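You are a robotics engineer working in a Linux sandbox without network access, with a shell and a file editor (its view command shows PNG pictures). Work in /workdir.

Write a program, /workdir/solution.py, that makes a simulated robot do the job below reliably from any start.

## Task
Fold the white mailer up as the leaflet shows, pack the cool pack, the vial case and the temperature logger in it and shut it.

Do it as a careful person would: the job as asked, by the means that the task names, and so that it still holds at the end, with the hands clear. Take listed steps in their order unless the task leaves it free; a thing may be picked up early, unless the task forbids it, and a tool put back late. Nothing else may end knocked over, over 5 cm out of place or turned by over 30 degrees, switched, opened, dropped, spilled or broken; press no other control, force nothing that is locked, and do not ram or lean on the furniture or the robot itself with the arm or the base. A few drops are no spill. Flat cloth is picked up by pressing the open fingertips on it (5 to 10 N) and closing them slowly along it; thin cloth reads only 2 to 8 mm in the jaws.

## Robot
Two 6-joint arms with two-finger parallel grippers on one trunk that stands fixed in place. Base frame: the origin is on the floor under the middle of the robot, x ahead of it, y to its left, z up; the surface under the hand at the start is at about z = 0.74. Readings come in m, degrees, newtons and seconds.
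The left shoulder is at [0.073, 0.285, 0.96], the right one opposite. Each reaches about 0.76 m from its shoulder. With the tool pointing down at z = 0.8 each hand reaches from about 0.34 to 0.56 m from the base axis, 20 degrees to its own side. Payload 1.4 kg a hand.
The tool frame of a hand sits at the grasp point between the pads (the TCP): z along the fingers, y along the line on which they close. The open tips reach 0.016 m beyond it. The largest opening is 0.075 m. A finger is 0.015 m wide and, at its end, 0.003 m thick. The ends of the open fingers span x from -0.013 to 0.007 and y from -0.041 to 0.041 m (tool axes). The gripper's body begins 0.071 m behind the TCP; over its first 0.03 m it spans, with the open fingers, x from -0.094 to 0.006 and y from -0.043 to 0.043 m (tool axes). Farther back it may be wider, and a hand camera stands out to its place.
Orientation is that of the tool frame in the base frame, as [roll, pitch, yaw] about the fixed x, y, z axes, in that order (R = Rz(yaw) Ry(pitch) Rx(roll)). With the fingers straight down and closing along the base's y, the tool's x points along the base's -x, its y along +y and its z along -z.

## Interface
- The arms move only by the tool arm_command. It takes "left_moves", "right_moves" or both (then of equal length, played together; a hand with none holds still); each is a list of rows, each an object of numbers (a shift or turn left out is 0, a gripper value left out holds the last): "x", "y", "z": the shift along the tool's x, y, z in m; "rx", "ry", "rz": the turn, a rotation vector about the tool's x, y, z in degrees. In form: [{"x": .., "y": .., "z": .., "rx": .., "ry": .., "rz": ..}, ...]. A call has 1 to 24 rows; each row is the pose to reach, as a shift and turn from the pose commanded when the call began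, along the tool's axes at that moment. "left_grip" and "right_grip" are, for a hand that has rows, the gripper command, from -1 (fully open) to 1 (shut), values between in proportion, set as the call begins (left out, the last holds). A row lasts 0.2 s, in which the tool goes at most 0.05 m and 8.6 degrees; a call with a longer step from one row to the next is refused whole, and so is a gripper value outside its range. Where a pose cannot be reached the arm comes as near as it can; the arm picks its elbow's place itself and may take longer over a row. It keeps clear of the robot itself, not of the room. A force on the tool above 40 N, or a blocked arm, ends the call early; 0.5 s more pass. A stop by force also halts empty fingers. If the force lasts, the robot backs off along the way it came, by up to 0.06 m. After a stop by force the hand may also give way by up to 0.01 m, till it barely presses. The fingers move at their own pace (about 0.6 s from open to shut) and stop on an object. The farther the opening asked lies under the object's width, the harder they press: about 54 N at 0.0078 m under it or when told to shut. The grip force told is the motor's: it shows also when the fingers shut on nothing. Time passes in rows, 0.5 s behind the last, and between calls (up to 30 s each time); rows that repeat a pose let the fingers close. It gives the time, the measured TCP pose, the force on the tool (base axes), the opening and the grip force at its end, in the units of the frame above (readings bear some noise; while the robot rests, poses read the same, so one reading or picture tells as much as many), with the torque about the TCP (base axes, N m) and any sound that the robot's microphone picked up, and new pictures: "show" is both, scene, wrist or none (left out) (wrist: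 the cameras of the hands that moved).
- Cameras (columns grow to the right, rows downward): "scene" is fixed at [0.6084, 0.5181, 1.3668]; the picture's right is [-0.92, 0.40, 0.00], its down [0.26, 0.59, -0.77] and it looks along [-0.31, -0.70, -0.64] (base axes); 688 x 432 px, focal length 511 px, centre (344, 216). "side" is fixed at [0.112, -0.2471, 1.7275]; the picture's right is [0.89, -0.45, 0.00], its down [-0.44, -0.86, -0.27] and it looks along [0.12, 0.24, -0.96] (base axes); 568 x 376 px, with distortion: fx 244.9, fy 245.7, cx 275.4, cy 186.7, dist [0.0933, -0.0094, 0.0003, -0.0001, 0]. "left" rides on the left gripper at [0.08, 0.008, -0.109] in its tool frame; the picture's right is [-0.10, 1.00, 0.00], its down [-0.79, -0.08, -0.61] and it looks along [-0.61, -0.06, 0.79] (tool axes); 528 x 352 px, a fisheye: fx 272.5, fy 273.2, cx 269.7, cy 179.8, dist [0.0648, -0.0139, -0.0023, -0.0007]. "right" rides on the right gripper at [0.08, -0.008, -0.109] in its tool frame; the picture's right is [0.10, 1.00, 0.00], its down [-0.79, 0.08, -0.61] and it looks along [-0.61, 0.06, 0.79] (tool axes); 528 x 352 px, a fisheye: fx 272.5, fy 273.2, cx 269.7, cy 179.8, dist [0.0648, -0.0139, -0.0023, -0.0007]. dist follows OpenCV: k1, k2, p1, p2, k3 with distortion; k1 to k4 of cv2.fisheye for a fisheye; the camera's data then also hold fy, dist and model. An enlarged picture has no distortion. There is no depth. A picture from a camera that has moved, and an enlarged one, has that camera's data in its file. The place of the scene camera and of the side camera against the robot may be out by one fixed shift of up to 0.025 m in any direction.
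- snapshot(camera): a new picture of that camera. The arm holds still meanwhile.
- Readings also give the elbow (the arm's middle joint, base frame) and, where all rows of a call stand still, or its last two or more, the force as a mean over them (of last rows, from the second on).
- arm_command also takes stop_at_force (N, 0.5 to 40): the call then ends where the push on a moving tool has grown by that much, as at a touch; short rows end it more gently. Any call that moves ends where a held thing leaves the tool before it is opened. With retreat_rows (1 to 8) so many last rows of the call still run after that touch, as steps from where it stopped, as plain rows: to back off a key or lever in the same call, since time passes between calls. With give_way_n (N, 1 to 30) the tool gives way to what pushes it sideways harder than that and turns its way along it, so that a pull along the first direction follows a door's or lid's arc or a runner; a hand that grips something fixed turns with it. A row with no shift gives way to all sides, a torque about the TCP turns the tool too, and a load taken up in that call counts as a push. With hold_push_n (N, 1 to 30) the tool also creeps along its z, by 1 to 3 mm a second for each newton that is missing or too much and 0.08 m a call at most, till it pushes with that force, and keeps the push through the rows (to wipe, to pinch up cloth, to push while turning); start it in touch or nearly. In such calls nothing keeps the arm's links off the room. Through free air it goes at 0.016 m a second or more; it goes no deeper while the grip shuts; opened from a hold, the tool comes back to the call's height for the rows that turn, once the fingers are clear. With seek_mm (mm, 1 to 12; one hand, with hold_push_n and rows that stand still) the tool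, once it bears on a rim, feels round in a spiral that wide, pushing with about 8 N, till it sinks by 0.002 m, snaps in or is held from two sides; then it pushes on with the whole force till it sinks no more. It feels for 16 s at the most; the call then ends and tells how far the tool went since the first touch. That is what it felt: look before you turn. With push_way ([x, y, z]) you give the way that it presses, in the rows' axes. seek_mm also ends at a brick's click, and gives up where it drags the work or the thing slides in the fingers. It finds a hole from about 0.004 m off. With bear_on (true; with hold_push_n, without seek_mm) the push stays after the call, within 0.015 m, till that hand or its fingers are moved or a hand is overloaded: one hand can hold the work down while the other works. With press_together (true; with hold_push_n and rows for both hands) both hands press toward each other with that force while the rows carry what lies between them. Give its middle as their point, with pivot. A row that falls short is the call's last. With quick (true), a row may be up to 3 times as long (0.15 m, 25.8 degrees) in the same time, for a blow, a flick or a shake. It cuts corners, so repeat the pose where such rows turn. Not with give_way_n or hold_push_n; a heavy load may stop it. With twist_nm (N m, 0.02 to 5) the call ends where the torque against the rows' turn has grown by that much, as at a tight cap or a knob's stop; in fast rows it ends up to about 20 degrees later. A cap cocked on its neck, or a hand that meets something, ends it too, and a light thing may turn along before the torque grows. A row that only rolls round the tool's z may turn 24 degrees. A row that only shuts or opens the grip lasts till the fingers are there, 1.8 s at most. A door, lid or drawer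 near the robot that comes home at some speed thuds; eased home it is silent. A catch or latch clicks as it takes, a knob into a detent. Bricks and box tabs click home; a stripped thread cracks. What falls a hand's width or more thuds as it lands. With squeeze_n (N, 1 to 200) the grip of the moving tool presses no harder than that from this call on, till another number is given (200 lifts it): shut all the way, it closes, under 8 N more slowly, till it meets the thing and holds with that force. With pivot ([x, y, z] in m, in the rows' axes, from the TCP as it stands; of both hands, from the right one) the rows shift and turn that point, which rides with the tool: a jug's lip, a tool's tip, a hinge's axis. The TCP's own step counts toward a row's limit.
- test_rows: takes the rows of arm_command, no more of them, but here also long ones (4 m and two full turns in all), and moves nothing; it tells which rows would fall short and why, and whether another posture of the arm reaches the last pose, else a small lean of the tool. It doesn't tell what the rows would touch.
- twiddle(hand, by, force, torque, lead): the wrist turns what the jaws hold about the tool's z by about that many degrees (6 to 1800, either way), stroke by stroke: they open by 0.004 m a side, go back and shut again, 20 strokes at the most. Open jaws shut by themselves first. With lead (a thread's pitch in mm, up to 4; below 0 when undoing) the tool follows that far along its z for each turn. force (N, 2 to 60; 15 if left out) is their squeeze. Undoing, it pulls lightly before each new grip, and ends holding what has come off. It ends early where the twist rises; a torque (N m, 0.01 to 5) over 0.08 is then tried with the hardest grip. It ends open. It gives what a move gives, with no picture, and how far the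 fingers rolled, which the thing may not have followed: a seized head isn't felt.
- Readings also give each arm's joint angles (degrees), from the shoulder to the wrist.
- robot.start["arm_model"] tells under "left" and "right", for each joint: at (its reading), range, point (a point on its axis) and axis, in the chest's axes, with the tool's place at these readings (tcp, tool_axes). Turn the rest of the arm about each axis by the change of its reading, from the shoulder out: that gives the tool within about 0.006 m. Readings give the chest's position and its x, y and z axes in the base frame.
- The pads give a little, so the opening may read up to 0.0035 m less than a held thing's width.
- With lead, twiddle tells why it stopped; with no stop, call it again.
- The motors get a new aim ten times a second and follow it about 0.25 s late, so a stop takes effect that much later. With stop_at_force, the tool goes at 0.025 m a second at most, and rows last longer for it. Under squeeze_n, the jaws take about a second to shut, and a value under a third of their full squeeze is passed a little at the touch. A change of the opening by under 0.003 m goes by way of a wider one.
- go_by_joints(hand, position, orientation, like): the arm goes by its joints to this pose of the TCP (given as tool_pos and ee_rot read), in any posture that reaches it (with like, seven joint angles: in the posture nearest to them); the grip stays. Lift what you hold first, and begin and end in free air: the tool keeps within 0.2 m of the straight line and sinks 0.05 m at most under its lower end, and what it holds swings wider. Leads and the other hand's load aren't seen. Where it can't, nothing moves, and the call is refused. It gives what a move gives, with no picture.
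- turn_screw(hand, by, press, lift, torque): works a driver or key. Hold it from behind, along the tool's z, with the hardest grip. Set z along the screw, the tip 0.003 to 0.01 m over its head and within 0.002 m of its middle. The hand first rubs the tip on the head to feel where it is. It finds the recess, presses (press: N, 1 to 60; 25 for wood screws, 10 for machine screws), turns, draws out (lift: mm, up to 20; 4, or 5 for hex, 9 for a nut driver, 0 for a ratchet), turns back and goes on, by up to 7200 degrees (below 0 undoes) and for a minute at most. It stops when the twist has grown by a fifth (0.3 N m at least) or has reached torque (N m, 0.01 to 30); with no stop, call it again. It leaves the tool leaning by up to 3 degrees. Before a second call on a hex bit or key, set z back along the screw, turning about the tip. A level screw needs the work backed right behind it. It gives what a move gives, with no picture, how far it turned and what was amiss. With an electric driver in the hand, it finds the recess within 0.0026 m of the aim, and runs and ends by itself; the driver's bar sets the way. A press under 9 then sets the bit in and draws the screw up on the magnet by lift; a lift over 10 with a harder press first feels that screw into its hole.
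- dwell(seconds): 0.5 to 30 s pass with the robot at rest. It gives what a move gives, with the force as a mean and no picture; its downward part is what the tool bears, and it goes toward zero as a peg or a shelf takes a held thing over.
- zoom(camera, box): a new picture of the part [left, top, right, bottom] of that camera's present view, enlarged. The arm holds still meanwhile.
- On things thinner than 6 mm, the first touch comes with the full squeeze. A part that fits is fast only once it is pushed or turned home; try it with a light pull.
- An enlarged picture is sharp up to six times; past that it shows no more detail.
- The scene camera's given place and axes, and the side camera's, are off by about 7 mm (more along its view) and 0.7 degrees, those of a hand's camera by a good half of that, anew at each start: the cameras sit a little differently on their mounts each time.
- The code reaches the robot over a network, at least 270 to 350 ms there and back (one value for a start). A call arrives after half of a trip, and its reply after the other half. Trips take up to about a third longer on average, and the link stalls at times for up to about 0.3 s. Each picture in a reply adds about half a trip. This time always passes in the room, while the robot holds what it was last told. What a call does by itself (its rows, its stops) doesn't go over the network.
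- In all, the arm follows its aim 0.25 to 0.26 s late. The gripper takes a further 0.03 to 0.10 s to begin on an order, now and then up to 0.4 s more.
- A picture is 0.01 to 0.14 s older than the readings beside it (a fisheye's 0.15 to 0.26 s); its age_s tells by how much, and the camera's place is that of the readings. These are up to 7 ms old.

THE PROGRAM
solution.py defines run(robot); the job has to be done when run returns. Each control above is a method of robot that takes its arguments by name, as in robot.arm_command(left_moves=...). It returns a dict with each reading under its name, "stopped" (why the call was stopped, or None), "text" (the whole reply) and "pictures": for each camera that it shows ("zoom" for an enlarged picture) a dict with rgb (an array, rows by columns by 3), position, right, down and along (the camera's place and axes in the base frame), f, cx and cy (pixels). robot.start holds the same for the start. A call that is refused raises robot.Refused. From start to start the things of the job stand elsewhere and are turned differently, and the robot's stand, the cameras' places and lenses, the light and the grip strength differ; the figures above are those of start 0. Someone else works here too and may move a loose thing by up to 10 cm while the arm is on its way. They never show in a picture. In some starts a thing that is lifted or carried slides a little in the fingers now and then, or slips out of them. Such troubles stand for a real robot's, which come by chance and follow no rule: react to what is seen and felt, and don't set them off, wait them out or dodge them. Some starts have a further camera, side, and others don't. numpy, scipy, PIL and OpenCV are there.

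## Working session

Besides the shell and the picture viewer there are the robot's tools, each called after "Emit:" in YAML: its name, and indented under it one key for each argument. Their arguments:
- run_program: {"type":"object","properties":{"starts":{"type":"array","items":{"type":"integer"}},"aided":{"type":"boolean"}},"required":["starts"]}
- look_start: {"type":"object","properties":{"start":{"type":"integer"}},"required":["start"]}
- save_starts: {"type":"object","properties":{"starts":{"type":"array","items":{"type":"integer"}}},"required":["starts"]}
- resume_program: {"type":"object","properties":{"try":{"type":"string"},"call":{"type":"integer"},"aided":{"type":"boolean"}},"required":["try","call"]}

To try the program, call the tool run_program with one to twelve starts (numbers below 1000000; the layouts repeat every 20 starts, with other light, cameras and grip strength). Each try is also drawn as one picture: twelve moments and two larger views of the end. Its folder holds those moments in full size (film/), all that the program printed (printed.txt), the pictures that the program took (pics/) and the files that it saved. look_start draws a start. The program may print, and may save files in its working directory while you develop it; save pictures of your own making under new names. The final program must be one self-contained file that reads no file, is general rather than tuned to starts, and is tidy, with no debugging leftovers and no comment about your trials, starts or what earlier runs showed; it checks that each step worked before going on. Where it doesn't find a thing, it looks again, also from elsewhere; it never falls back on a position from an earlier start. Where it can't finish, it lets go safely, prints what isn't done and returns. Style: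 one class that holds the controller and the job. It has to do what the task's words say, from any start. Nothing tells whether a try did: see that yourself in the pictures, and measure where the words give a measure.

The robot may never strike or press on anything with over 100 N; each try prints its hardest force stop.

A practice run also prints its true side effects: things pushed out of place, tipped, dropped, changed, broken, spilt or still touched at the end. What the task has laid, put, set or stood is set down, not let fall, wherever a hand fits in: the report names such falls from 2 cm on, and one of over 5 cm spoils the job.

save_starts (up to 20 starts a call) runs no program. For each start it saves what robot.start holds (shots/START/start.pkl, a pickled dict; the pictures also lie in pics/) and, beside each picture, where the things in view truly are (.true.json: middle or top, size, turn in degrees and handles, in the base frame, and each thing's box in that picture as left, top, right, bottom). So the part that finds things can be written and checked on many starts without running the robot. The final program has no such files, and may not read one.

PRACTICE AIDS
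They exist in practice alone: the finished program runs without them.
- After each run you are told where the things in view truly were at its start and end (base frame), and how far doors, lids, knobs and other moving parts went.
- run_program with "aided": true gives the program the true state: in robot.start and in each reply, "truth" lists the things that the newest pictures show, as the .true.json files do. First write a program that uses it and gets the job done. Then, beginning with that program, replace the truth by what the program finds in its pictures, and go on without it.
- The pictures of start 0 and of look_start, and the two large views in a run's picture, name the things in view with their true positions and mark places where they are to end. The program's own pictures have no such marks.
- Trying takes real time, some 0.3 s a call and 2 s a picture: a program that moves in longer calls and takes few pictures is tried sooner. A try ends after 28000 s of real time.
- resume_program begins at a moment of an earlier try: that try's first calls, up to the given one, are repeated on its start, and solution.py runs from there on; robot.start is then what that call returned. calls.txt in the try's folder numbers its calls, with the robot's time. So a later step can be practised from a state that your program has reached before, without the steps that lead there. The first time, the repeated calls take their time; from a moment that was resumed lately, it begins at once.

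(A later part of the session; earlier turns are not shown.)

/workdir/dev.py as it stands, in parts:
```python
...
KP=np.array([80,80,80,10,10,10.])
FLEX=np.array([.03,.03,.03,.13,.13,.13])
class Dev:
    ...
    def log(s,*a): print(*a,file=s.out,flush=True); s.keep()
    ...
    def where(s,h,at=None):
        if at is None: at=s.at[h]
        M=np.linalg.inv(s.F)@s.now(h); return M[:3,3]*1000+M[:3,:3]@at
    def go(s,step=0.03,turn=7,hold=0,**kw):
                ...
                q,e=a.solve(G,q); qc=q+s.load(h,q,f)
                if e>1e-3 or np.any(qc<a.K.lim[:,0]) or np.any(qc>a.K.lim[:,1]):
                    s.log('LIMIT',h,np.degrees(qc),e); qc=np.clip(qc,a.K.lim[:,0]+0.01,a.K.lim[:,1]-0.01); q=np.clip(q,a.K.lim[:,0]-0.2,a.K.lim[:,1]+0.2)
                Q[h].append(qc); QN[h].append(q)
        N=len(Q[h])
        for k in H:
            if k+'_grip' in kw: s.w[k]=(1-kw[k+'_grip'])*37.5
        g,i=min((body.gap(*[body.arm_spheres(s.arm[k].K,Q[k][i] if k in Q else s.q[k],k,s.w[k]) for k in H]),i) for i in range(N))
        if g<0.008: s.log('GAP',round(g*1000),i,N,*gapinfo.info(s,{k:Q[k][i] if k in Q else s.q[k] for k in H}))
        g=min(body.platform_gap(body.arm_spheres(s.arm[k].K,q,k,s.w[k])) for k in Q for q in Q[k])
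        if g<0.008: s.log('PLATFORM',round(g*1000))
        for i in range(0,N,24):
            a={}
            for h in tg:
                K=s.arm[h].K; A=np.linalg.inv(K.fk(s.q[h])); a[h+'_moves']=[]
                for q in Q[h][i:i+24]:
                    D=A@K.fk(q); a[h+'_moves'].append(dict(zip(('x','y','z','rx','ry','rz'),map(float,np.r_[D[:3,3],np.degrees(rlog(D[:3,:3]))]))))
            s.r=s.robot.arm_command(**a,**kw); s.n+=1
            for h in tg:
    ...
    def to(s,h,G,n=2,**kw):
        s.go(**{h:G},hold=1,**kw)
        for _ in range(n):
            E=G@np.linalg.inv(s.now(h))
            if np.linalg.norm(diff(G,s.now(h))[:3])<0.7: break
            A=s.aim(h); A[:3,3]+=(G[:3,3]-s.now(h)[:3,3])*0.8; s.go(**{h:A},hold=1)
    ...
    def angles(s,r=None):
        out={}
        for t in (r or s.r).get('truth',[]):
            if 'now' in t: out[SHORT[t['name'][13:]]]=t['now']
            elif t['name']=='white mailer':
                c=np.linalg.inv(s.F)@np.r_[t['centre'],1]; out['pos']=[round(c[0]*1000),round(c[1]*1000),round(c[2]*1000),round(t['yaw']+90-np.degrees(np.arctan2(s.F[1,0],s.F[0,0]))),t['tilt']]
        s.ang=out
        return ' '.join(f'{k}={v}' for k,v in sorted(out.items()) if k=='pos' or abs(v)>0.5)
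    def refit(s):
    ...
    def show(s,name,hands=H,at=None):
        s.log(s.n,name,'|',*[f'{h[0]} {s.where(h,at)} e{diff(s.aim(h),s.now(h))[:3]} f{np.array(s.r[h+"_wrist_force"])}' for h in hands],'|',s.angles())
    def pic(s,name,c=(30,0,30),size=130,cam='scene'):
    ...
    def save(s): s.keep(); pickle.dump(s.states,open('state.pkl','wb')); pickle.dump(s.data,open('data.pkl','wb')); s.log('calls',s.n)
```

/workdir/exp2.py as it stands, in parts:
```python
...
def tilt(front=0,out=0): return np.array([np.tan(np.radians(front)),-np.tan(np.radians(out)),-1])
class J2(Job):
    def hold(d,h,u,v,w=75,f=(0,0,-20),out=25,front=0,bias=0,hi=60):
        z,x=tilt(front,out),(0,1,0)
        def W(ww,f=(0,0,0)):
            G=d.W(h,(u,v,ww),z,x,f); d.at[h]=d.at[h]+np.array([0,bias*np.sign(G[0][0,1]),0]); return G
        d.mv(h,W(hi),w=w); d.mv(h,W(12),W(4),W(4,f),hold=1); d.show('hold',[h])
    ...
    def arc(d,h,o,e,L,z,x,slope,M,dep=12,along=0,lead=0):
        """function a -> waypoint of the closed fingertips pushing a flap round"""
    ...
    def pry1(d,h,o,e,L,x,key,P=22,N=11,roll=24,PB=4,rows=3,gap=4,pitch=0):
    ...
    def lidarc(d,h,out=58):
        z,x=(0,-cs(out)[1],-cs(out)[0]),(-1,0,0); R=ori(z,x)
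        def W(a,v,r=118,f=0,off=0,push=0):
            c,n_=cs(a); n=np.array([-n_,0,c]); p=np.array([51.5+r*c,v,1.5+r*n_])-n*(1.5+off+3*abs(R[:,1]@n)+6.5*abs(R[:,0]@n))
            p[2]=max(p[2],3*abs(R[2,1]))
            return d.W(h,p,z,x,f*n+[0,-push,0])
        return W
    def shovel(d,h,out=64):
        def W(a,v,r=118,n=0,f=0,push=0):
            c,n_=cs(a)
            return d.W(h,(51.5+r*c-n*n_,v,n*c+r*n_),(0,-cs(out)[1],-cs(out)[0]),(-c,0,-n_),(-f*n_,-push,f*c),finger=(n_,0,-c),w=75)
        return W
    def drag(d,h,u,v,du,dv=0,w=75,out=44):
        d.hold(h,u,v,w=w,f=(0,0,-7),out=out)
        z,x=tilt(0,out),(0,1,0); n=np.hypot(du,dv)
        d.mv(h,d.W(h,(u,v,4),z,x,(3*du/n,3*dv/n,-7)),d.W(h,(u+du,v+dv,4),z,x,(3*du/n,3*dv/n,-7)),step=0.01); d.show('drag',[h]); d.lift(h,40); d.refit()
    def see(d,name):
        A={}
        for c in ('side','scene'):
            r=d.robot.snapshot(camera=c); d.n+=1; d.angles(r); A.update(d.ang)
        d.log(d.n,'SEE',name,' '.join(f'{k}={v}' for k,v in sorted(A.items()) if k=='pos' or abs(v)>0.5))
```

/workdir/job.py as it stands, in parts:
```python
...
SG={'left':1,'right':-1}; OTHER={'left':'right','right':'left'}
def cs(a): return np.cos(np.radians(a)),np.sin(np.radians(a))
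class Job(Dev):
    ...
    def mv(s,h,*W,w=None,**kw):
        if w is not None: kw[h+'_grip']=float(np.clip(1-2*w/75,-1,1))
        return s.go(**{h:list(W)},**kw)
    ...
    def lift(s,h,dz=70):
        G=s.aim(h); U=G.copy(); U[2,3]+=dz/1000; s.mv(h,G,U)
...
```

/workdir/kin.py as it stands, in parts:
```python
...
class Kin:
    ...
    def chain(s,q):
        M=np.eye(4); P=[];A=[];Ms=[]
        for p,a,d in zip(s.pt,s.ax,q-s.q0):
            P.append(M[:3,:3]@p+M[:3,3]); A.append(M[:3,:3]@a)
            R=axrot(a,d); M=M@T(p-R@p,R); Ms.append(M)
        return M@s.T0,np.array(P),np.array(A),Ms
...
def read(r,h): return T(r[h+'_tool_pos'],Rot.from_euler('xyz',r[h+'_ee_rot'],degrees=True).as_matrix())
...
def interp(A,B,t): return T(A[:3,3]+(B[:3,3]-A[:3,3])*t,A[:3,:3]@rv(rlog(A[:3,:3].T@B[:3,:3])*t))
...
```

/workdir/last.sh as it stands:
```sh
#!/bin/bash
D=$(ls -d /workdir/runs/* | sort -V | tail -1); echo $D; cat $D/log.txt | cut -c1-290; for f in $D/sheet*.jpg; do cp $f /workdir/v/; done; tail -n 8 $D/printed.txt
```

```bash
cd /workdir; cat >> exp2.py <<'E'
    def raise_lid(d):
        d.pry1('right',(170,82.3,0),(0,1,0),50.2,(-1,0,0),'Rw',N=9,P=20,pitch=22,roll=22)
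        W=d.shovel('right')
        d.mv('right',W(0,150,n=40),w=75)
        d.hold('left',-25,60,w=40,out=42)
        d.to('right',W(0,142,n=10)[0]); d.mv('right',W(0,140,n=2.7,f=-1),hold=1)
        d.mv('right',W(0,115,n=2.7,f=-0.5,push=1.5),W(0,85,n=3.5,push=2.5),W(0,66,n=4,push=4),W(15,66,f=2,push=1),step=0.009); d.show('15')
        d.mv('right',*[W(a,66,f=2.5) for a in (30,45,60,75,90,100)],step=0.02); d.show('102')
        d.mv('right',*[W(a,66) for a in (90,75,60,44)],W(44,160)); d.show('out')
    def home(d,h,w=None):
        d.mv(h,d.W(h,(-50,230,150),(0,0,-1),(-1,1,0)),w=w)
E
cat > solution.py <<'E'
import sys; sys.path.insert(0,'/workdir')
from exp2 import *
def run(robot):
    d=J2(robot)
    d.go(left=d.W('left',(0,250,150),(0,0,-1),(-1,1,0)),right=d.W('right',(0,250,150),(0,0,-1),(-1,0,0)),left_grip=1,right_grip=1)
    d.pic('a',(20,0,0),200)
    d.pry1('right',(-25,159,0),(0,1,0),57.5,(-1,0,0),'Ri',N=10,P=22,roll=38,rows=4); d.home('right')
    d.pry1('left',(-25,159,0),(0,1,0),57.5,(-1,0,0),'Li',N=10,P=22,roll=38,rows=4); d.home('left')
    d.pic('sides',(20,0,0),200)
    d.raise_lid(); d.home('right'); d.lift('left'); d.refit()
    d.drag('left',0,20,45,out=25); d.home('left'); d.pic('dragged',(0,0,30),150); d.refit()
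    d.pry1('right',(-51.5,30,0),(-1,0,0),59,(0,1,0),'F',roll=22)
    z=tilt(33,18); W=d.arc('right',(-51.5,28,0),(-1,0,0),59,z,(0,1,0),63,0.19,along=3,lead=2)
    d.mv('right',d.W('right',(-125,28,45),z,(0,1,0)),w=0)
    d.hold('left',26,45,w=30,out=42)
    d.mv('right',d.W('right',(-120,28,4),z,(0,1,0)),hold=1); d.show('pre')
    d.mv('right',d.W('right',(-108,28,4),z,(0,1,0),(2,0,-0.5)),step=0.01,hold=1); d.show('touch')
    d.mv('right',W(25),W(35),W(50),step=0.015); d.show('50'); d.pic('50',(-50,0,20),110)
    d.mv('right',W(65),W(80),W(95),step=0.015); d.show('95'); d.pic('95',(-50,0,20),110)
    d.mv('right',W(110),W(125),W(135),step=0.015); d.show('135'); d.pic('135',(-50,0,20),110)
    d.mv('right',W(145,1.8),W(153,3.4),step=0.015,hold=3); d.show('152'); d.pic('152',(-50,0,20),110)
    d.mv('right',*[W(a,0) for a in (145,130,110,90,70)],d.W('right',(-100,80,110),z,(0,1,0))); d.show('off'); d.home('right')
    d.lift('left'); d.home('left'); d.pic('off',(-50,0,20),110); d.refit(); d.see('end')
    d.save()
E
python3 fake.py
```

```text
52 hold | l [-35.7 1 >> PLATFORM -13
53 pre | l [-35.7 10 >> PLATFORM -20
54 touch | l [-35.7  >> PLATFORM -14
55 50 | l [-35.7 103 >> PLATFORM 2
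calls 69
```

```bash
cd /workdir; python3 - <<'E'
s=open('exp2.py').read()
s=s.replace("d.show('drag',[h]); d.lift(h,40); d.refit()","d.show('drag',[h]); d.lift(h,40); d.F=d.F@T([du/1000,dv*SG[h]/1000,0],np.eye(3)); d.refit()")
open('exp2.py','w').write(s)
s=open('dev.py').read()
s=s.replace("if g<0.008: s.log('PLATFORM'","if g<0.015: s.log('PLATFORM'").replace("if g<0.008: s.log('GAP'","if g<0.013: s.log('GAP'")
open('dev.py','w').write(s)
E
sed -i "s/d.drag('left',0,20,45,out=25)/d.drag('left',0,20,60,out=25)/" solution.py; python3 fake.py
```

```text
calls 69
```

Emit:
run_program:
  starts: [9]
  aided: true

```text
start 9: the program ran to its end; ended at 150 s after 76 calls; force stops 0; side effects: none; picture: runs/029_start9/film.png
truly, at the start (base frame, m): white mailer middle [0.355, 0.002, 0.741], turned -94.0 degrees; cool pack middle [0.512, 0.362, 0.748], turned 169.0 degrees; white mailer inside top [0.359, 0.002, 0.743], turned -94.0 degrees; vial case middle [0.294, -0.297, 0.749], turned 171.0 degrees; temperature logger middle [0.497, -0.34, 0.748], turned 153.0 degrees; white mailer left front ear middle [0.284, 0.12, 0.741], turned to -0.0 degrees (shut 90.0, open 0.0); white mailer left outer wall middle [0.364, 0.125, 0.741], turned to -0.0 degrees (shut 90.0, open 0.0); white mailer left wall top middle [0.367, 0.157, 0.741], turned to -0.0 degrees (shut 90.0, open 0.0); white mailer left inner wall middle [0.369, 0.189, 0.741], turned to -0.0 degrees (shut 90.0, open 0.0); white mailer front wall middle [0.275, 0.008, 0.741], turned to 0.0 degrees (shut 90.0, open 0.0); white mailer right wall top middle [0.344, -0.153, 0.741], turned to -0.0 degrees (shut 90.0, open 0.0); white mailer right inner wall middle [0.342,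 -0.185, 0.741], turned to -0.0 degrees (shut 90.0, open 0.0); white mailer right outer wall middle [0.346, -0.121, 0.741], turned to -0.0 degrees (shut 90.0, open 0.0); white mailer right front ear middle [0.268, -0.104, 0.741], turned to -0.0 degrees (shut 90.0, open 0.0); white mailer left back ear middle [0.443, 0.108, 0.741], turned to 0.0 degrees (shut 90.0, open 0.0); white mailer right back ear middle [0.427, -0.116, 0.741], turned to 0.0 degrees (shut 90.0, open 0.0)
truly, at the end (base frame, m): white mailer middle [0.417, -0.006, 0.741], turned -89.0 degrees; cool pack middle [0.512, 0.362, 0.748], turned 169.0 degrees; white mailer inside top [0.421, -0.006, 0.743], turned -89.0 degrees; vial case middle [0.294, -0.297, 0.749], turned 171.0 degrees; temperature logger middle [0.497, -0.34, 0.748], turned 153.0 degrees; white mailer left inner wall middle [0.414, 0.181, 0.75], turned to 15.3 degrees (shut 90.0, open 0.0); white mailer right front ear middle [0.349, -0.12, 0.762], turned to 0.2 degrees (shut 90.0, open 0.0); white mailer left wall top middle [0.414, 0.15, 0.742], turned to 0.6 degrees (shut 90.0, open 0.0); white mailer right inner wall middle [0.42, -0.193, 0.75], turned to 15.0 degrees (shut 90.0, open 0.0); white mailer left front ear middle [0.345, 0.105, 0.762], turned to 0.1 degrees (shut 90.0, open 0.0); white mailer left outer wall middle [0.415, 0.117, 0.742], turned to 0.2 degrees (shut 90.0, open 0.0); white mailer right wall top middle [0.42, -0.162, 0.742], turned to 1.2 degrees (shut 90.0, open 0.0); white mailer right outer wall middle [0.419, -0.129, 0.742], turned to 0.3 degrees (shut 90.0, open 0.0); white mailer left back ear middle [0.488, 0.108, 0.76], turned to 0.0 degrees (shut 90.0, open 0.0); white mailer left lid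 wing middle [0.55, 0.1, 0.812], turned to 0.2 degrees (shut 90.0, open 0.0); white mailer right back ear middle [0.492, -0.117, 0.76], turned to 0.3 degrees (shut 90.0, open 0.0)
truly, parts that move: white mailer left front ear turns from 90 (shut) to 0 (open) degrees: -0 at the start, -0 to 0.1 on the way, 0.1 at the end; white mailer left outer wall turns from 90 (shut) to 0 (open) degrees: -0 at the start, -0.2 to 0.5 on the way, 0.2 at the end; white mailer left wall top turns from 90 (shut) to 0 (open) degrees: -0 at the start, -0 to 9.2 on the way, 0.6 at the end; white mailer left inner wall turns from 90 (shut) to 0 (open) degrees: -0 at the start, -0 to 40.4 on the way, 15.3 at the end; white mailer front wall turns from 90 (shut) to 0 (open) degrees: 0 at the start, 0 to 91.6 on the way, 48.2 at the end; white mailer right wall top turns from 90 (shut) to 0 (open) degrees: -0 at the start, -0 to 3.4 on the way, 1.2 at the end; white mailer right inner wall turns from 90 (shut) to 0 (open) degrees: -0 at the start, -0 to 40 on the way, 15 at the end; white mailer right outer wall turns from 90 (shut) to 0 (open) degrees: -0 at the start, -0.2 to 0.4 on the way, 0.3 at the end
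```

```bash
cd /workdir; ./last.sh
```

```text
/workdir/runs/029_start9
2 PIC a pos=[0, 0, 1, 0, 0]
10 Ri {'P': 22, 'N': 10, 'roll': 38} down [ -27.8 -160.3    2.1] w 68.0 57.1 f [-1.1  0.  21.1] [-2.1 -1.3 20.8] mid 40.0 rest 15.1 | Ri=15.1 Rt=1.5 pos=[2, 4, 2, -1, 0]
20 Li {'P': 22, 'N': 10, 'roll': 38} down [-27.7 160.3   3.1] w 71.0 64.5 f [-0.5 -0.1 23.1] [ 1.3 -1.7 22.6] mid 40.4 rest 15.4 | Li=15.4 Lt=1.3 Ri=15.0 Rt=1.5 pos=[0, 0, 2, 0, 0]
22 PIC sides Li=15.4 Lt=1.3 Ri=15.0 Rt=1.5 pos=[0, 0, 2, 0, 0]
30 Rw {'P': 20, 'N': 9, 'roll': 22} down [166.9 -79.1   3.6] w 67.3 65.0 f [ 1.5  0.5 20.2] [-0.8  0.1 19.1] mid 31.4 rest 10.4 | Li=15.3 Lt=1.1 Ri=15.0 Rt=1.5 Rw=10.4 pos=[0, -2, 2, 0, 0]
33 hold | l [-23.9  61.6   8.2] e[1.2 1.5 4.2] f[-2.   1.8 25.9] | Li=15.3 Lt=1.1 Rw=10.4 pos=[0, 0, 1, 0, 0]
38 15 | l [-24.9  61.9   7.8] e[0.2 1.8 3.8] f[-1.7  2.  25.2] r [162.2 -62.5  28.2] e[-2.6  2.9 -2.2] f[ 4.7  1.1 -6.4] | B=14.8 Li=15.3 Lt=1.0 Rw=19.7 lid=6.4 pos=[1, 1, 1, 0, 0]
39 102 | l [-24.8  61.9   7.8] e[0.3 1.8 3.8] f[-0.6  2.8 25.8] r [ 27.9 -65.8 112.5] e[-3.   0.5 -2.9] f[ 4.  -0.7 -1.2] | B=99.6 Lt=1.0 Rw=12.9 lid=5.5 pos=[1, 0, 1, 0, 0]
40 out | l [-24.8  61.9   7.8] e[0.3 1.8 3.8] f[-2.   2.7 24.3] r [ 134.5 -160.1   83. ] e[-1.9  0.2  1. ] f[-1.8  1.5  0.5] | B=45.4 Li=15.3 Lt=1.0 Ri=15.0 Rt=1.4 Rw=12.9 pos=[1, 0, 1, 0, 0]
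44 hold | l [-1.8 20.3  6.2] e[-1.7  0.4  2.2] f[-0.9  0.1  8.2] | B=45.2 Li=15.3 Lt=1.0 lid=0.9 pos=[0, 0, 1, 0, 0]
45 drag | l [55.2 21.3  6.4] e[-4.6  1.6  2.4] f[-4.6  1.4  6.2] | B=40.4 Li=15.3 Lt=0.8 pos=[44, -2, 1, -2, 0]
48 PIC dragged Li=15.3 Lt=0.8 Ri=15.0 Rt=1.3 pos=[0, 0, 1, 0, 0]
56 F {'P': 22, 'N': 11, 'roll': 22} down [-55.1 -32.6   2.5] w 69.9 67.3 f [-0.7 -0.4 20.2] [-1.7 -0.6 22.2] mid 28.6 rest 8.7 | B=40.4 F=8.7 Li=15.3 Lt=0.7 Ri=15.0 Rt=1.3 pos=[-1, 0, 1, 0, 0]
59 hold | l [25.2 45.3  8.6] e[-0.7  0.4  4.7] f[-1.9 -0.3 23.2] | B=40.4 F=8.7 Li=15.3 Lt=0.7 pos=[0, 0, 1, 0, 0]
60 pre | l [24.9 46.2  8.2] e[-0.9  1.4  4.3] f[-0.8  0.3 22.4] r [-120.8  -25.7    6.6] e[-0.5  2.3  2.6] f[-0.6 -0.4  1.4] | B=40.4 F=8.7 Li=15.3 Lt=0.7 pos=[0, 0, 1, 0, 0]
61 touch | l [24.9 46.2  8.2] e[-0.9  1.4  4.3] f[-0.1 -0.2 22.3] r [-111.4  -28.4    4.7] e[-3.4  0.1  0.7] f[-3.7 -0.8  1.8] | B=40.4 F=7.7 Li=15.3 Lt=0.7 pos=[0, 0, 1, 0, 0]
62 50 | l [32.2 46.6  7.6] e[5.9 0.8 3.6] f[ 0.4 -0.2 19.9] r [-85.5 -42.4  27.7] e[  0.1 -13.7  -5.2] f[-4.8 -1.8 -3. ] | B=40.3 F=32.0 Li=15.3 Lt=0.6 pos=[14, -1, 1, 6, 0]
63 PIC 50 B=40.3 F=32.1 Li=15.3 Lt=0.6 pos=[14, -1, 1, 6, 0]
64 95 | l [33.3 46.3  8.1] e[7.  0.4 4.2] f[-0.4  0.5 20.8] r [-43.4 -37.4  53.9] e[ 7.1 -9.8  5. ] f[-4.2 -1.5 -0.4] | B=40.3 F=83.1 Li=15.3 Lt=0.6 pos=[14, -1, 1, 6, 0]
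65 PIC 95 B=40.3 F=83.1 Li=15.3 Lt=0.6 pos=[14, -1, 1, 6, 0]
66 135 | l [33.3 46.3  8.1] e[7.  0.4 4.2] f[ 0.6  0.1 19.8] r [-35.5 -42.3  22.5] e[-15.4 -11.7 -14.2] f[-6.3 -0.9  2.2] | B=40.3 F=91.6 Li=15.3 Lt=0.6 pos=[15, -1, 1, 6, 0]
67 PIC 135 B=40.3 F=91.3 Li=15.3 Lt=0.6 pos=[15, -1, 1, 6, 0]
68 152 | l [34.  46.8  7.9] e[7.7 0.7 4. ] f[ 0.2 -1.1 19.6] r [-30.8 -55.3   2.1] e[-21.4 -23.5 -22.7] f[-7.7  1.  12.1] | B=40.3 F=79.1 Lt=0.6 Rt=1.2 pos=[17, 0, 1, 8, 0]
69 PIC 152 B=40.3 F=79.1 Lt=0.6 Rt=1.2 pos=[17, 0, 1, 8, 0]
70 off | l [33.1 47.   7.7] e[6.9 1.1 3.8] f[ 1.4  0.1 21.7] r [-98.5 -77.5 108.5] e[ 1.8  2.2 -1.5] f[ 1.4  2.9 -0.9] | B=40.3 F=48.2 Li=15.3 Lt=0.6 pos=[17, 0, 1, 8, 0]
74 PIC off Li=15.3 Lt=0.6 Ri=15.0 Rt=1.2 pos=[17, -1, 1, 8, 0]
76 SEE end Li=15.3 Lt=0.6 Ri=15.0 Rt=1.2 pos=[0, 0, 1, 0, 0]
calls 76
```

View /workdir/v/sheet0.jpg

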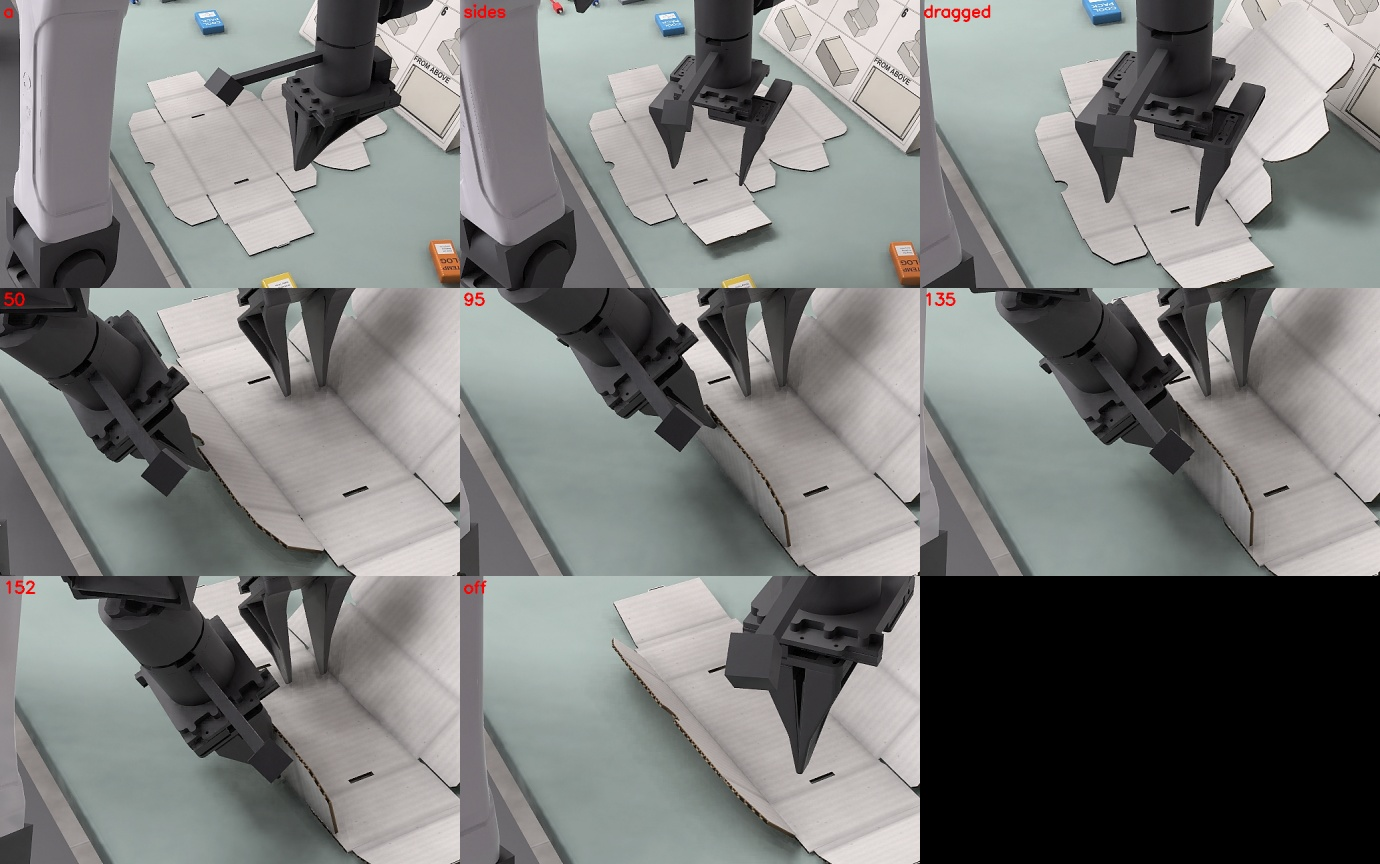

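```bash
cd /workdir
cat >> exp2.py <<'E'
    def soft(d,h,n):
        M,P,A,_=d.arm[h].K.chain(d.qn[h]); c=M[:3,:3]@d.at[h]/1000+M[:3,3]; t=np.cross(A,c-P)@(d.F[:3,:3]@n)
        return (t*t/KP*(1+FLEX)).sum()*1000
    def fold(d,h,o,e,k,R,rad,a0,a1,F,Fmax=lambda a:12,step=16,along=lambda a:0,tol=2,name='',floor=True):
        """o crease point, e flat direction, k raised direction; R(a)->(z,x); rad(a) radius of the tip"""
        o,e,k=[np.array(v,float) for v in (o,e,k)]; D=lambda a: e*cs(a)[0]+k*cs(a)[1]; m=np.array([1,SG[h],1])
        def off(a):
            Q=ori(*R(a)); n=D(a+90); return 1.5+3*abs(Q[:,1]@n)+6.5*abs(Q[:,0]@n)
        def W(a,f):
            p=o+rad(a)*D(a)-off(a)*D(a+90); Q=ori(*R(a)); p[2]=max(p[2],3*abs(Q[2,1])+6.5*abs(Q[2,0]))
            return d.W(h,p,*R(a),f*D(a+90)-(along(a) if f else 0)*D(a))
        a=a0; mid=(a0+a1)/2
        for it in range(20):
            b=min(a+step,a1); d.mv(h,W(b,F),step=0.012,hold=1)
            p=d.where(h)*m-o; r=np.hypot(p@e,p@k); a=(np.degrees(np.arctan2(p@k,p@e))-mid+180)%360-180+mid; a+=np.degrees(np.arcsin(min(1,off(a)/r)))
            d.angles(); d.log(d.n,name,f'to {b:.0f} F {F:.1f} -> a {a:.1f} r {r:.1f} side {p@np.cross(e,k):.1f}',np.array(d.r[h+'_wrist_force']),name,d.ang.get(name),d.ang.get('pos'))
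            if a>a1-tol or (b==a1 and F>=Fmax(a)): break
            F=float(np.clip(F+(2.5 if b==a1 else 0.8)*np.radians(b-a)*r/max(d.soft(h,D(a+90)*m),1.2),0.5,Fmax(a)))
        return W
E
cat > solution.py <<'E'
import sys; sys.path.insert(0,'/workdir')
from exp2 import *
I=np.interp
def run(robot):
    d=J2(robot,state=('029_start9',56))
    z=tilt(33,18)
    d.mv('right',d.W('right',(-125,28,45),z,(0,1,0)),w=0)
    d.hold('left',27,45,w=28,out=42,f=(-2,0,-26),bias=-10)
    d.mv('right',d.W('right',(-120,28,4),z,(0,1,0)),hold=1)
    d.mv('right',d.W('right',(-108,28,4),z,(0,1,0),(2,0,-0.5)),step=0.01,hold=1); d.show('touch')
    W=d.fold('right',(-51.5,28,1.5),(-1,0,0),(0,0,1),lambda a:(z,(0,1,0)),lambda a:I(a,[30,75],[56,46]),8,153,4,Fmax=lambda a:I(a,[130,140],[8,26]),along=lambda a:I(a,[20,50],[1.5,0]),name='F')
    d.show('152'); d.pic('152',(-50,0,20),110)
    d.mv('right',*[W(a,0) for a in (145,130,110,90,70)],d.W('right',(-100,80,110),z,(0,1,0))); d.show('off'); d.home('right')
    d.lift('left'); d.home('left'); d.pic('off',(-50,0,20),110); d.refit(); d.see('end')
    d.save()
E
python3 fake.py
```

```text
calls 76
```

Emit:
resume_program:
  try: "runs/029_start9"
  call: 56
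  aided: true

```text
start 9: the program ran to its end; ended at 157 s after 24 calls; force stops 0; side effects: none; picture: runs/030_start9/film.png
truly, at the start (base frame, m): white mailer middle [0.355, 0.002, 0.741], turned -94.0 degrees; cool pack middle [0.512, 0.362, 0.748], turned 169.0 degrees; white mailer inside top [0.359, 0.002, 0.743], turned -94.0 degrees; vial case middle [0.294, -0.297, 0.749], turned 171.0 degrees; temperature logger middle [0.497, -0.34, 0.748], turned 153.0 degrees; white mailer left front ear middle [0.284, 0.12, 0.741], turned to -0.0 degrees (shut 90.0, open 0.0); white mailer left outer wall middle [0.364, 0.125, 0.741], turned to -0.0 degrees (shut 90.0, open 0.0); white mailer left wall top middle [0.367, 0.157, 0.741], turned to -0.0 degrees (shut 90.0, open 0.0); white mailer left inner wall middle [0.369, 0.189, 0.741], turned to -0.0 degrees (shut 90.0, open 0.0); white mailer front wall middle [0.275, 0.008, 0.741], turned to 0.0 degrees (shut 90.0, open 0.0); white mailer right wall top middle [0.344, -0.153, 0.741], turned to -0.0 degrees (shut 90.0, open 0.0); white mailer right inner wall middle [0.342, -0.185, 0.741], turned to -0.0 degrees (shut 90.0, open 0.0); white mailer right outer wall middle [0.346, -0.121, 0.741], turned to -0.0 degrees (shut 90.0, open 0.0); white mailer right front ear middle [0.268, -0.104, 0.741], turned to -0.0 degrees (shut 90.0, open 0.0); white mailer left back ear middle [0.443, 0.108, 0.741], turned to 0.0 degrees (shut 90.0, open 0.0); white mailer right back ear middle [0.427, -0.116, 0.741], turned to 0.0 degrees (shut 90.0, open 0.0)
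truly, at the end (base frame, m): white mailer middle [0.401, -0.003, 0.741], turned -97.0 degrees; cool pack middle [0.512, 0.362, 0.748], turned 169.0 degrees; white mailer inside top [0.405, -0.003, 0.743], turned -97.0 degrees; vial case middle [0.294, -0.297, 0.749], turned 171.0 degrees; temperature logger middle [0.497, -0.34, 0.748], turned 153.0 degrees; white mailer left inner wall middle [0.424, 0.183, 0.75], turned to 15.3 degrees (shut 90.0, open 0.0); white mailer right inner wall middle [0.378, -0.188, 0.75], turned to 15.0 degrees (shut 90.0, open 0.0); white mailer left front ear middle [0.351, 0.113, 0.769], turned to -32.8 degrees (shut 90.0, open 0.0); white mailer right front ear middle [0.323, -0.103, 0.769], turned to -32.8 degrees (shut 90.0, open 0.0); white mailer left wall top middle [0.42, 0.152, 0.742], turned to 0.7 degrees (shut 90.0, open 0.0); white mailer right wall top middle [0.381, -0.157, 0.742], turned to 1.3 degrees (shut 90.0, open 0.0); white mailer left outer wall middle [0.416, 0.119, 0.742], turned to 0.1 degrees (shut 90.0, open 0.0); white mailer right outer wall middle [0.386, -0.125, 0.742], turned to 0.0 degrees (shut 90.0, open 0.0); white mailer left back ear middle [0.487, 0.1, 0.76], turned to 0.0 degrees (shut 90.0, open 0.0); white mailer right back ear middle [0.459, -0.123, 0.76], turned to 0.3 degrees (shut 90.0, open 0.0); white mailer right lid wing middle [0.518, -0.121, 0.816], turned to 12.6 degrees (shut 90.0, open 0.0)
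truly, parts that move: white mailer left front ear turns from 90 (shut) to 0 (open) degrees: -0 at the start, -61.7 to 0.1 on the way, -32.8 at the end; white mailer left outer wall turns from 90 (shut) to 0 (open) degrees: -0 at the start, -0.2 to 0.1 on the way, 0.1 at the end; white mailer left wall top turns from 90 (shut) to 0 (open) degrees: -0 at the start, -0 to 9.2 on the way, 0.7 at the end; white mailer left inner wall turns from 90 (shut) to 0 (open) degrees: -0 at the start, -0 to 40.4 on the way, 15.3 at the end; white mailer front wall turns from 90 (shut) to 0 (open) degrees: 0 at the start, 0 to 156.5 on the way, 88.7 at the end; white mailer right wall top turns from 90 (shut) to 0 (open) degrees: -0 at the start, -0 to 3.4 on the way, 1.3 at the end; white mailer right inner wall turns from 90 (shut) to 0 (open) degrees: -0 at the start, -0 to 40 on the way, 15 at the end; white mailer right outer wall turns from 90 (shut) to 0 (open) degrees: -0 at the start, -0.2 to 0.1 on the way, 0 at the end
```

```bash
cd /workdir; ./last.sh
```

```text
/workdir/runs/030_start9
59 hold | l [13.8 47.   2.7] e[-2.8  2.2 -1.3] f[-0.3 -0.4 26.9] | B=40.4 F=8.7 Li=15.3 Lt=0.7 pos=[-1, 0, 1, 0, 0]
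61 touch | l [13.8 47.   2.7] e[-2.8  2.2 -1.3] f[-0.2 -0.3 27.9] r [-112.5  -29.5    4.6] e[-4.7 -0.8  0.6] f[-5.2  0.   1.7] | B=40.4 F=7.6 Li=15.3 Lt=0.7 pos=[-1, 0, 1, 0, 0]
62 F to 24 F 4.0 -> a 19.7 r 60.2 side 2.0 [-5.8  0.1 -1.2] F 20.2 [-1, 0, 1, 0, 0]
63 F to 36 F 4.7 -> a 28.6 r 59.5 side 2.1 [-8.  -0.2 -1.8] F 29.7 [-1, 0, 1, 0, 0]
64 F to 45 F 5.7 -> a 38.4 r 58.6 side 3.1 [-10.6  -1.7   0.1] F 39.6 [-1, 0, 1, 0, 0]
65 F to 54 F 6.4 -> a 65.4 r 54.2 side 2.2 [-4.8  0.8 -1.6] F 66.4 [-1, 0, 1, 0, 0]
66 F to 81 F 5.2 -> a 90.8 r 52.4 side 1.6 [-3.9  0.  -0.9] F 90.8 [0, 0, 1, 0, 0]
67 F to 107 F 3.7 -> a 108.1 r 51.3 side 1.7 [-3.6 -0.7  0.9] F 107.8 [0, 0, 1, 0, 0]
68 F to 124 F 3.5 -> a 122.9 r 50.4 side 1.6 [-3.6  0.5  3. ] F 123.1 [0, 0, 1, 0, 0]
69 F to 139 F 3.9 -> a 135.5 r 49.6 side 1.3 [-2.9  0.2  4.9] F 135.6 [0, 0, 1, 0, 0]
70 F to 152 F 5.5 -> a 141.7 r 50.2 side 1.4 [-4.5  0.9  8.5] F 141.8 [0, 0, 1, 0, 0]
71 F to 153 F 10.4 -> a 146.4 r 49.8 side 1.0 [-6.6 -1.4 11.3] F 146.1 [0, 0, 1, 0, 0]
72 F to 153 F 19.8 -> a 153.9 r 50.1 side -0.2 [-4.3  1.8 13. ] F 153.8 [0, 0, 1, 0, 0]
72 152 | l [14.2 46.8  2.7] e[-2.4  2.  -1.2] f[-0.4  0.4 27.8] r [ -8.1 -27.8  26.5] e[ 3.8 -0.1  0.9] f[-4.3  1.8 13. ] | B=40.4 F=153.8 Lfe=-52.3 Lt=0.7 Rfe=-52.3 Rt=1.3 pos=[0, 0, 1, 0, 0]
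73 PIC 152 B=40.4 F=156.5 Lfe=-61.7 Lt=0.7 Rfe=-61.7 Rt=1.3 pos=[0, 0, 1, 0, 0]
74 off | l [13.8 47.   2.7] e[-2.8  2.2 -1.3] f[-0.2  0.5 29.5] r [-99.  -76.7 108.1] e[ 1.4  3.1 -2. ] f[ 2.   1.9 -1.1] | B=40.4 F=88.8 Lfe=-32.8 Li=15.3 Lt=0.7 Rfe=-32.8 pos=[0, 0, 1, 0, 0]
78 PIC off Lfe=-32.8 Li=15.3 Lt=0.7 Rfe=-32.8 Ri=15.0 Rt=1.3 Rw=12.6 pos=[0, -1, 1, 0, 0]
80 SEE end Lfe=-32.8 Li=15.3 Lt=0.7 Rfe=-32.8 Ri=15.0 Rt=1.3 Rw=12.6 pos=[0, 0, 1, 0, 0]
calls 80
```

```bash
cd /workdir
cat > solution.py <<'E'
import sys; sys.path.insert(0,'/workdir')
from exp2 import *
I=np.interp
def run(robot):
    d=J2(robot,state=('030_start9',80))
    d.hold('left',-5,148,w=75,out=44)
    W=d.lidarc('right')
    d.mv('right',d.W('right',(100,260,110),tilt(0,58),(-1,0,0)),W(30,180,r=105),w=0); d.mv('right',W(32,60,r=105)); d.show('behind')
    W=d.fold('right',(51.5,55,1.5),(1,0,0),(0,0,1),lambda a:(tilt(0,I(a,[105,135],[58,20])),(-1,0,0)),lambda a:I(a,[45,90,105,135],[105,80,70,49]),35,154,2,Fmax=lambda a:I(a,[130,140],[7,26]),name='B',tol=1.5)
    d.show('152')
    d.mv('right',*[W(a,0) for a in (145,130,110,90,70)]); d.mv('right',d.lidarc('right')(70,180,r=90)); d.show('off'); d.home('right')
    d.lift('left'); d.home('left'); d.pic('off',(0,0,40),140); d.refit(); d.see('end')
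    d.save()
E
python3 fake.py
```

```text
calls 99
```

Emit:
resume_program:
  try: "runs/030_start9"
  call: 80
  aided: true

```text
start 9: the program ran to its end; ended at 204 s after 24 calls; force stops 0; side effects: none; picture: runs/031_start9/film.png
truly, at the start (base frame, m): white mailer middle [0.355, 0.002, 0.741], turned -94.0 degrees; cool pack middle [0.512, 0.362, 0.748], turned 169.0 degrees; white mailer inside top [0.359, 0.002, 0.743], turned -94.0 degrees; vial case middle [0.294, -0.297, 0.749], turned 171.0 degrees; temperature logger middle [0.497, -0.34, 0.748], turned 153.0 degrees; white mailer left front ear middle [0.284, 0.12, 0.741], turned to -0.0 degrees (shut 90.0, open 0.0); white mailer left outer wall middle [0.364, 0.125, 0.741], turned to -0.0 degrees (shut 90.0, open 0.0); white mailer left wall top middle [0.367, 0.157, 0.741], turned to -0.0 degrees (shut 90.0, open 0.0); white mailer left inner wall middle [0.369, 0.189, 0.741], turned to -0.0 degrees (shut 90.0, open 0.0); white mailer front wall middle [0.275, 0.008, 0.741], turned to 0.0 degrees (shut 90.0, open 0.0); white mailer right wall top middle [0.344, -0.153, 0.741], turned to -0.0 degrees (shut 90.0, open 0.0); white mailer right inner wall middle [0.342, -0.185, 0.741], turned to -0.0 degrees (shut 90.0, open 0.0); white mailer right outer wall middle [0.346, -0.121, 0.741], turned to -0.0 degrees (shut 90.0, open 0.0); white mailer right front ear middle [0.268, -0.104, 0.741], turned to -0.0 degrees (shut 90.0, open 0.0); white mailer left back ear middle [0.443, 0.108, 0.741], turned to 0.0 degrees (shut 90.0, open 0.0); white mailer right back ear middle [0.427, -0.116, 0.741], turned to 0.0 degrees (shut 90.0, open 0.0)
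truly, at the end (base frame, m): white mailer middle [0.396, -0.003, 0.742], turned -95.0 degrees; cool pack middle [0.512, 0.362, 0.748], turned 169.0 degrees; white mailer inside top [0.4, -0.003, 0.743], turned -95.0 degrees; vial case middle [0.294, -0.297, 0.749], turned 171.0 degrees; temperature logger middle [0.497, -0.34, 0.748], turned 153.0 degrees; white mailer left inner wall middle [0.411, 0.183, 0.75], turned to 15.3 degrees (shut 90.0, open 0.0); white mailer right inner wall middle [0.38, -0.189, 0.75], turned to 15.0 degrees (shut 90.0, open 0.0); white mailer right lid wing middle [0.442, -0.11, 0.851], turned to 11.4 degrees (shut 90.0, open 0.0); white mailer left lid wing middle [0.465, 0.095, 0.85], turned to -5.0 degrees (shut 90.0, open 0.0); white mailer right front ear middle [0.321, -0.105, 0.769], turned to -32.8 degrees (shut 90.0, open 0.0); white mailer right wall top middle [0.382, -0.158, 0.742], turned to 1.3 degrees (shut 90.0, open 0.0); white mailer left wall top middle [0.409, 0.153, 0.742], turned to 1.0 degrees (shut 90.0, open 0.0); white mailer left front ear middle [0.339, 0.111, 0.769], turned to -32.8 degrees (shut 90.0, open 0.0); white mailer right outer wall middle [0.385, -0.125, 0.742], turned to 0.0 degrees (shut 90.0, open 0.0); white mailer left outer wall middle [0.406, 0.12, 0.741], turned to -0.0 degrees (shut 90.0, open 0.0); white mailer left back ear middle [0.463, 0.104, 0.769], turned to -12.0 degrees (shut 90.0, open 0.0)
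truly, parts that move: white mailer left front ear turns from 90 (shut) to 0 (open) degrees: -0 at the start, -61.7 to 0.1 on the way, -32.8 at the end; white mailer left outer wall turns from 90 (shut) to 0 (open) degrees: -0 at the start, -0.1 to 4.6 on the way, -0 at the end; white mailer left wall top turns from 90 (shut) to 0 (open) degrees: -0 at the start, -0 to 1.8 on the way, 1 at the end; white mailer left inner wall turns from 90 (shut) to 0 (open) degrees: -0 at the start, -0 to 15.3 on the way, 15.3 at the end; white mailer front wall turns from 90 (shut) to 0 (open) degrees: 0 at the start, 0 to 156.5 on the way, 85.9 at the end; white mailer right wall top turns from 90 (shut) to 0 (open) degrees: -0 at the start, -0 to 1.3 on the way, 1.3 at the end; white mailer right inner wall turns from 90 (shut) to 0 (open) degrees: -0 at the start, -0 to 15 on the way, 15 at the end; white mailer right outer wall turns from 90 (shut) to 0 (open) degrees: -0 at the start, -0.4 to 0.1 on the way, 0 at the end
```

```bash
cd /workdir; ./last.sh
```

```text
/workdir/runs/031_start9
82 hold | l [ -5.  147.    8.4] e[-0.1 -1.   4.3] f[-0.5 -0.5 22.1] | B=40.3 F=88.7 Lfe=-32.8 Li=15.3 Lt=0.8 Rfe=-32.8 Ri=15.0 Rt=1.3 pos=[0, 0, 2, 0, 0]
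84 behind | l [ -5.  147.    8.4] e[-0.1 -1.   4.3] f[-0.6 -1.3 20.3] r [148.3 -66.7  52.7] e[ 3.  -7.2  1.5] f[ 0.8 -3.4  1.7] | B=40.7 Lfe=-32.8 Li=15.3 Lo=3.1 Lt=0.9 Rw=20.5 pos=[0, 0, 7, 0, 3]
85 B to 51 F 2.0 -> a 53.4 r 106.9 side -2.8 [ 3.5 -3.1 -0.2] B 53.5 [0, 1, 12, 0, 6]
86 B to 69 F 1.3 -> a 71.3 r 91.4 side -1.4 [ 3.1 -1.8 -0.5] B 70.9 [0, 1, 7, 0, 4]
87 B to 87 F 0.9 -> a 86.1 r 80.9 side -2.0 [ 2.6 -1.5 -0.2] B 85.3 [0, 0, 3, 0, 1]
88 B to 102 F 1.1 -> a 90.5 r 76.1 side -2.9 [ 4.7 -2.   0.3] B 89.5 [0, 0, 2, 0, 0]
89 B to 107 F 3.1 -> a 95.4 r 74.5 side -2.7 [ 4.6 -2.6  2.2] B 94.4 [-1, 0, 2, 0, 0]
90 B to 111 F 5.0 -> a 125.8 r 67.6 side -0.5 [-0.5 -0.7  0.7] B 124.5 [-1, 0, 2, -1, 0]
91 B to 142 F 3.0 -> a 138.9 r 57.1 side 2.9 [-0.5 -1.2  3.8] B 136.1 [-1, 0, 2, -1, 0]
92 B to 154 F 3.3 -> a 141.1 r 56.5 side 8.7 [ 1.6 -0.4  7. ] B 139.0 [-1, 0, 2, -1, 0]
93 B to 154 F 8.2 -> a 145.6 r 56.6 side 8.2 [ 4.2 -0.6  9.6] B 142.2 [-1, 0, 2, -1, 0]
94 B to 154 F 11.7 -> a 148.2 r 56.1 side 6.8 [ 4.2  0.3 11.9] B 145.2 [-1, 0, 1, -1, 0]
95 B to 154 F 14.1 -> a 151.9 r 56.2 side 5.2 [ 6.6 -0.3 13.4] B 147.6 [-2, -1, 1, -1, 0]
96 B to 154 F 15.1 -> a 154.2 r 56.0 side 4.2 [ 5.6 -0.2 14.3] B 149.3 [-2, -1, 1, -1, 0]
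96 152 | l [ -5.2 146.7   8.6] e[-0.3 -1.3  4.5] f[ 0.9 -0.9 21.5] r [  3.8 -50.8  31. ] e[-5.1  4.5  3.1] f[ 5.6 -0.2 14.3] | B=149.3 Lbe=-29.6 Lfe=-32.8 Li=15.3 Lt=1.0 Lw=-5.8 Rbe=-29.6 Rw=11.6 pos=[-2, -1, 1, -1, 0]
98 off | l [ -5.2 146.7   8.6] e[-0.3 -1.3  4.5] f[ 0.5 -0.7 22.1] r [  90.2 -179.1   83.3] e[0.1 1.  0.3] f[-3.8  1.9  1.2] | Lbe=-12.0 Lfe=-32.8 Li=15.3 Lt=1.0 Lw=-5.2 Rbe=-12.0 Ri=15.0 Rt=1.3 Rw=11.4 pos=[-1, 0, 2, -1, 0]
102 PIC off Lbe=-12.0 Lfe=-32.8 Li=15.3 Lt=1.0 Lw=-5.0 Rfe=-32.8 Ri=15.0 Rt=1.3 Rw=11.4 pos=[-5, -1, 2, 2, 0]
104 SEE end Lbe=-12.0 Lfe=-32.8 Li=15.3 Lt=1.0 Lw=-5.0 Rfe=-32.8 Ri=15.0 Rt=1.3 Rw=11.4 pos=[0, 0, 2, 0, 0]
calls 104
```

```bash
cd /workdir
cat >> exp2.py <<'E'
    def fold2(d,h,o,e,k,L,R,rad,a0,a1,F,Fmax=lambda a:12,step=16,tol=2,name='',top=1e9,gain=0.8,slide=99,along=lambda a:0,**kw):
        o,e,k=[np.array(v,float) for v in (o,e,k)]; D=lambda a: e*cs(a)[0]+k*cs(a)[1]; m=np.array([1,SG[h],1])
        def off(a,r):
            Q=ori(*R(a)); X=FING@Q.T; ok=(X@D(a)+r<=max(L,r+1))&(X[:,2]+o[2]<=top)
            return 1.5+(X[ok]@D(a+90)).max()
        def W(a,f,r=None,gap=0):
            r=rad(a) if r is None else r
            p=o+r*D(a)-(off(a,r)+gap)*D(a+90); p[2]=max(p[2],-(FING@ori(*R(a))[2]).min())
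            return d.W(h,p,*R(a),f*D(a+90)-(along(a) if f else 0)*D(a))
        def run():
            a=a0; mid=(a0+a1)/2; r=rad(a0); f=F
            for it in range(25):
                b=min(a+step,a1); d.mv(h,W(b,f,np.clip(rad(b),r-slide,r+slide)),step=0.012,hold=1)
                p=d.where(h)*m-o; rr=np.hypot(p@e,p@k); a=t=(np.degrees(np.arctan2(p@k,p@e))-mid+180)%360-180+mid
                for _ in range(3): r=rr*cs(a-t)[0]; a=t+np.degrees(np.arcsin(min(0.9,off(min(a,b),r)/rr)))
                d.angles(); d.log(d.n,name,f'to {b:.0f} F {f:.1f} -> a {a:.1f} r {r:.1f} side {p@np.cross(e,k):.1f}',np.array(d.r[h+'_wrist_force']),name,d.ang.get(name),d.ang.get('pos'))
                if a>a1-tol or (b==a1 and f>=Fmax(a)): break
                f=float(np.clip(f+(2*gain if b==a1 else gain)*np.radians(b-a)*rr/max(d.soft(h,D(a+90)*m),1.2),0,Fmax(a)))
        return W,run
def _fing():
    P=[]
    for dd in np.arange(0,70,2.):
        th=np.interp(dd,[0,28,68],[3,7,24])
        for x in np.linspace(np.interp(dd,[0,50,60,70],[-8,-53,-70,-95]),5,12): P+=[(x+1,th,-dd),(x+1,-th,-dd)]
    return np.array(P)
FING=_fing()
E
cat > solution.py <<'E'
import sys; sys.path.insert(0,'/workdir')
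from exp2 import *
I=np.interp
def ears(d,h):
    g=OTHER[h]; S=h[0].upper()
    d.mv(g,d.W(g,(-5,150,150),tilt(0,30),(0,1,0)),w=50); d.hold(g,-5,40,w=50,out=30,hi=110,f=(0,0,-18))
    W,go=d.fold2(h,(51.5,90,30),(0,1,0),(-1,0,0),48,lambda a:(tilt(I(a,[0,90],[0,28]),I(a,[10,90],[54,32])),(0,1,0)),lambda a:I(a,[0,60],[40,36]),-14,156,1.5,Fmax=lambda a:6,name=S+'be',top=48,step=25)
    d.mv(h,d.W(h,(80,200,100),tilt(0,54),(0,1,0)),d.W(h,(85,170,45),tilt(0,54),(0,1,0)),W(-25,0,gap=8),w=0)
    go(); d.pic(S+'be',(0,60*SG[h],40),90)
    d.mv(h,*[W(a,0) for a in (140,115,90,70)]); d.lift(h,50)
    W,go=d.fold2(h,(-51.5,90,30),(0,1,0),(1,0,0),48,lambda a:(tilt(I(a,[40,110],[10,0]),32),(0,1,0)),lambda a:36,-35,156,1.5,Fmax=lambda a:6,name=S+'fe',top=48,step=25)
    d.mv(h,d.W(h,(-95,125,85),tilt(10,32),(0,1,0)),W(-45,0,gap=5))
    go(); d.pic(S+'fe',(0,60*SG[h],40),90)
    d.mv(h,*[W(a,0) for a in (140,115,90,70)]); d.lift(h,60); d.home(h); d.show('done'); d.lift(g,110); d.home(g); d.refit()
def run(robot):
    d=J2(robot,state=('031_start9',104))
    ears(d,'right'); ears(d,'left')
    d.pic('off',(0,0,40),140); d.refit(); d.see('end')
    d.save()
E
python3 fake.py
```

```text
calls 161
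```

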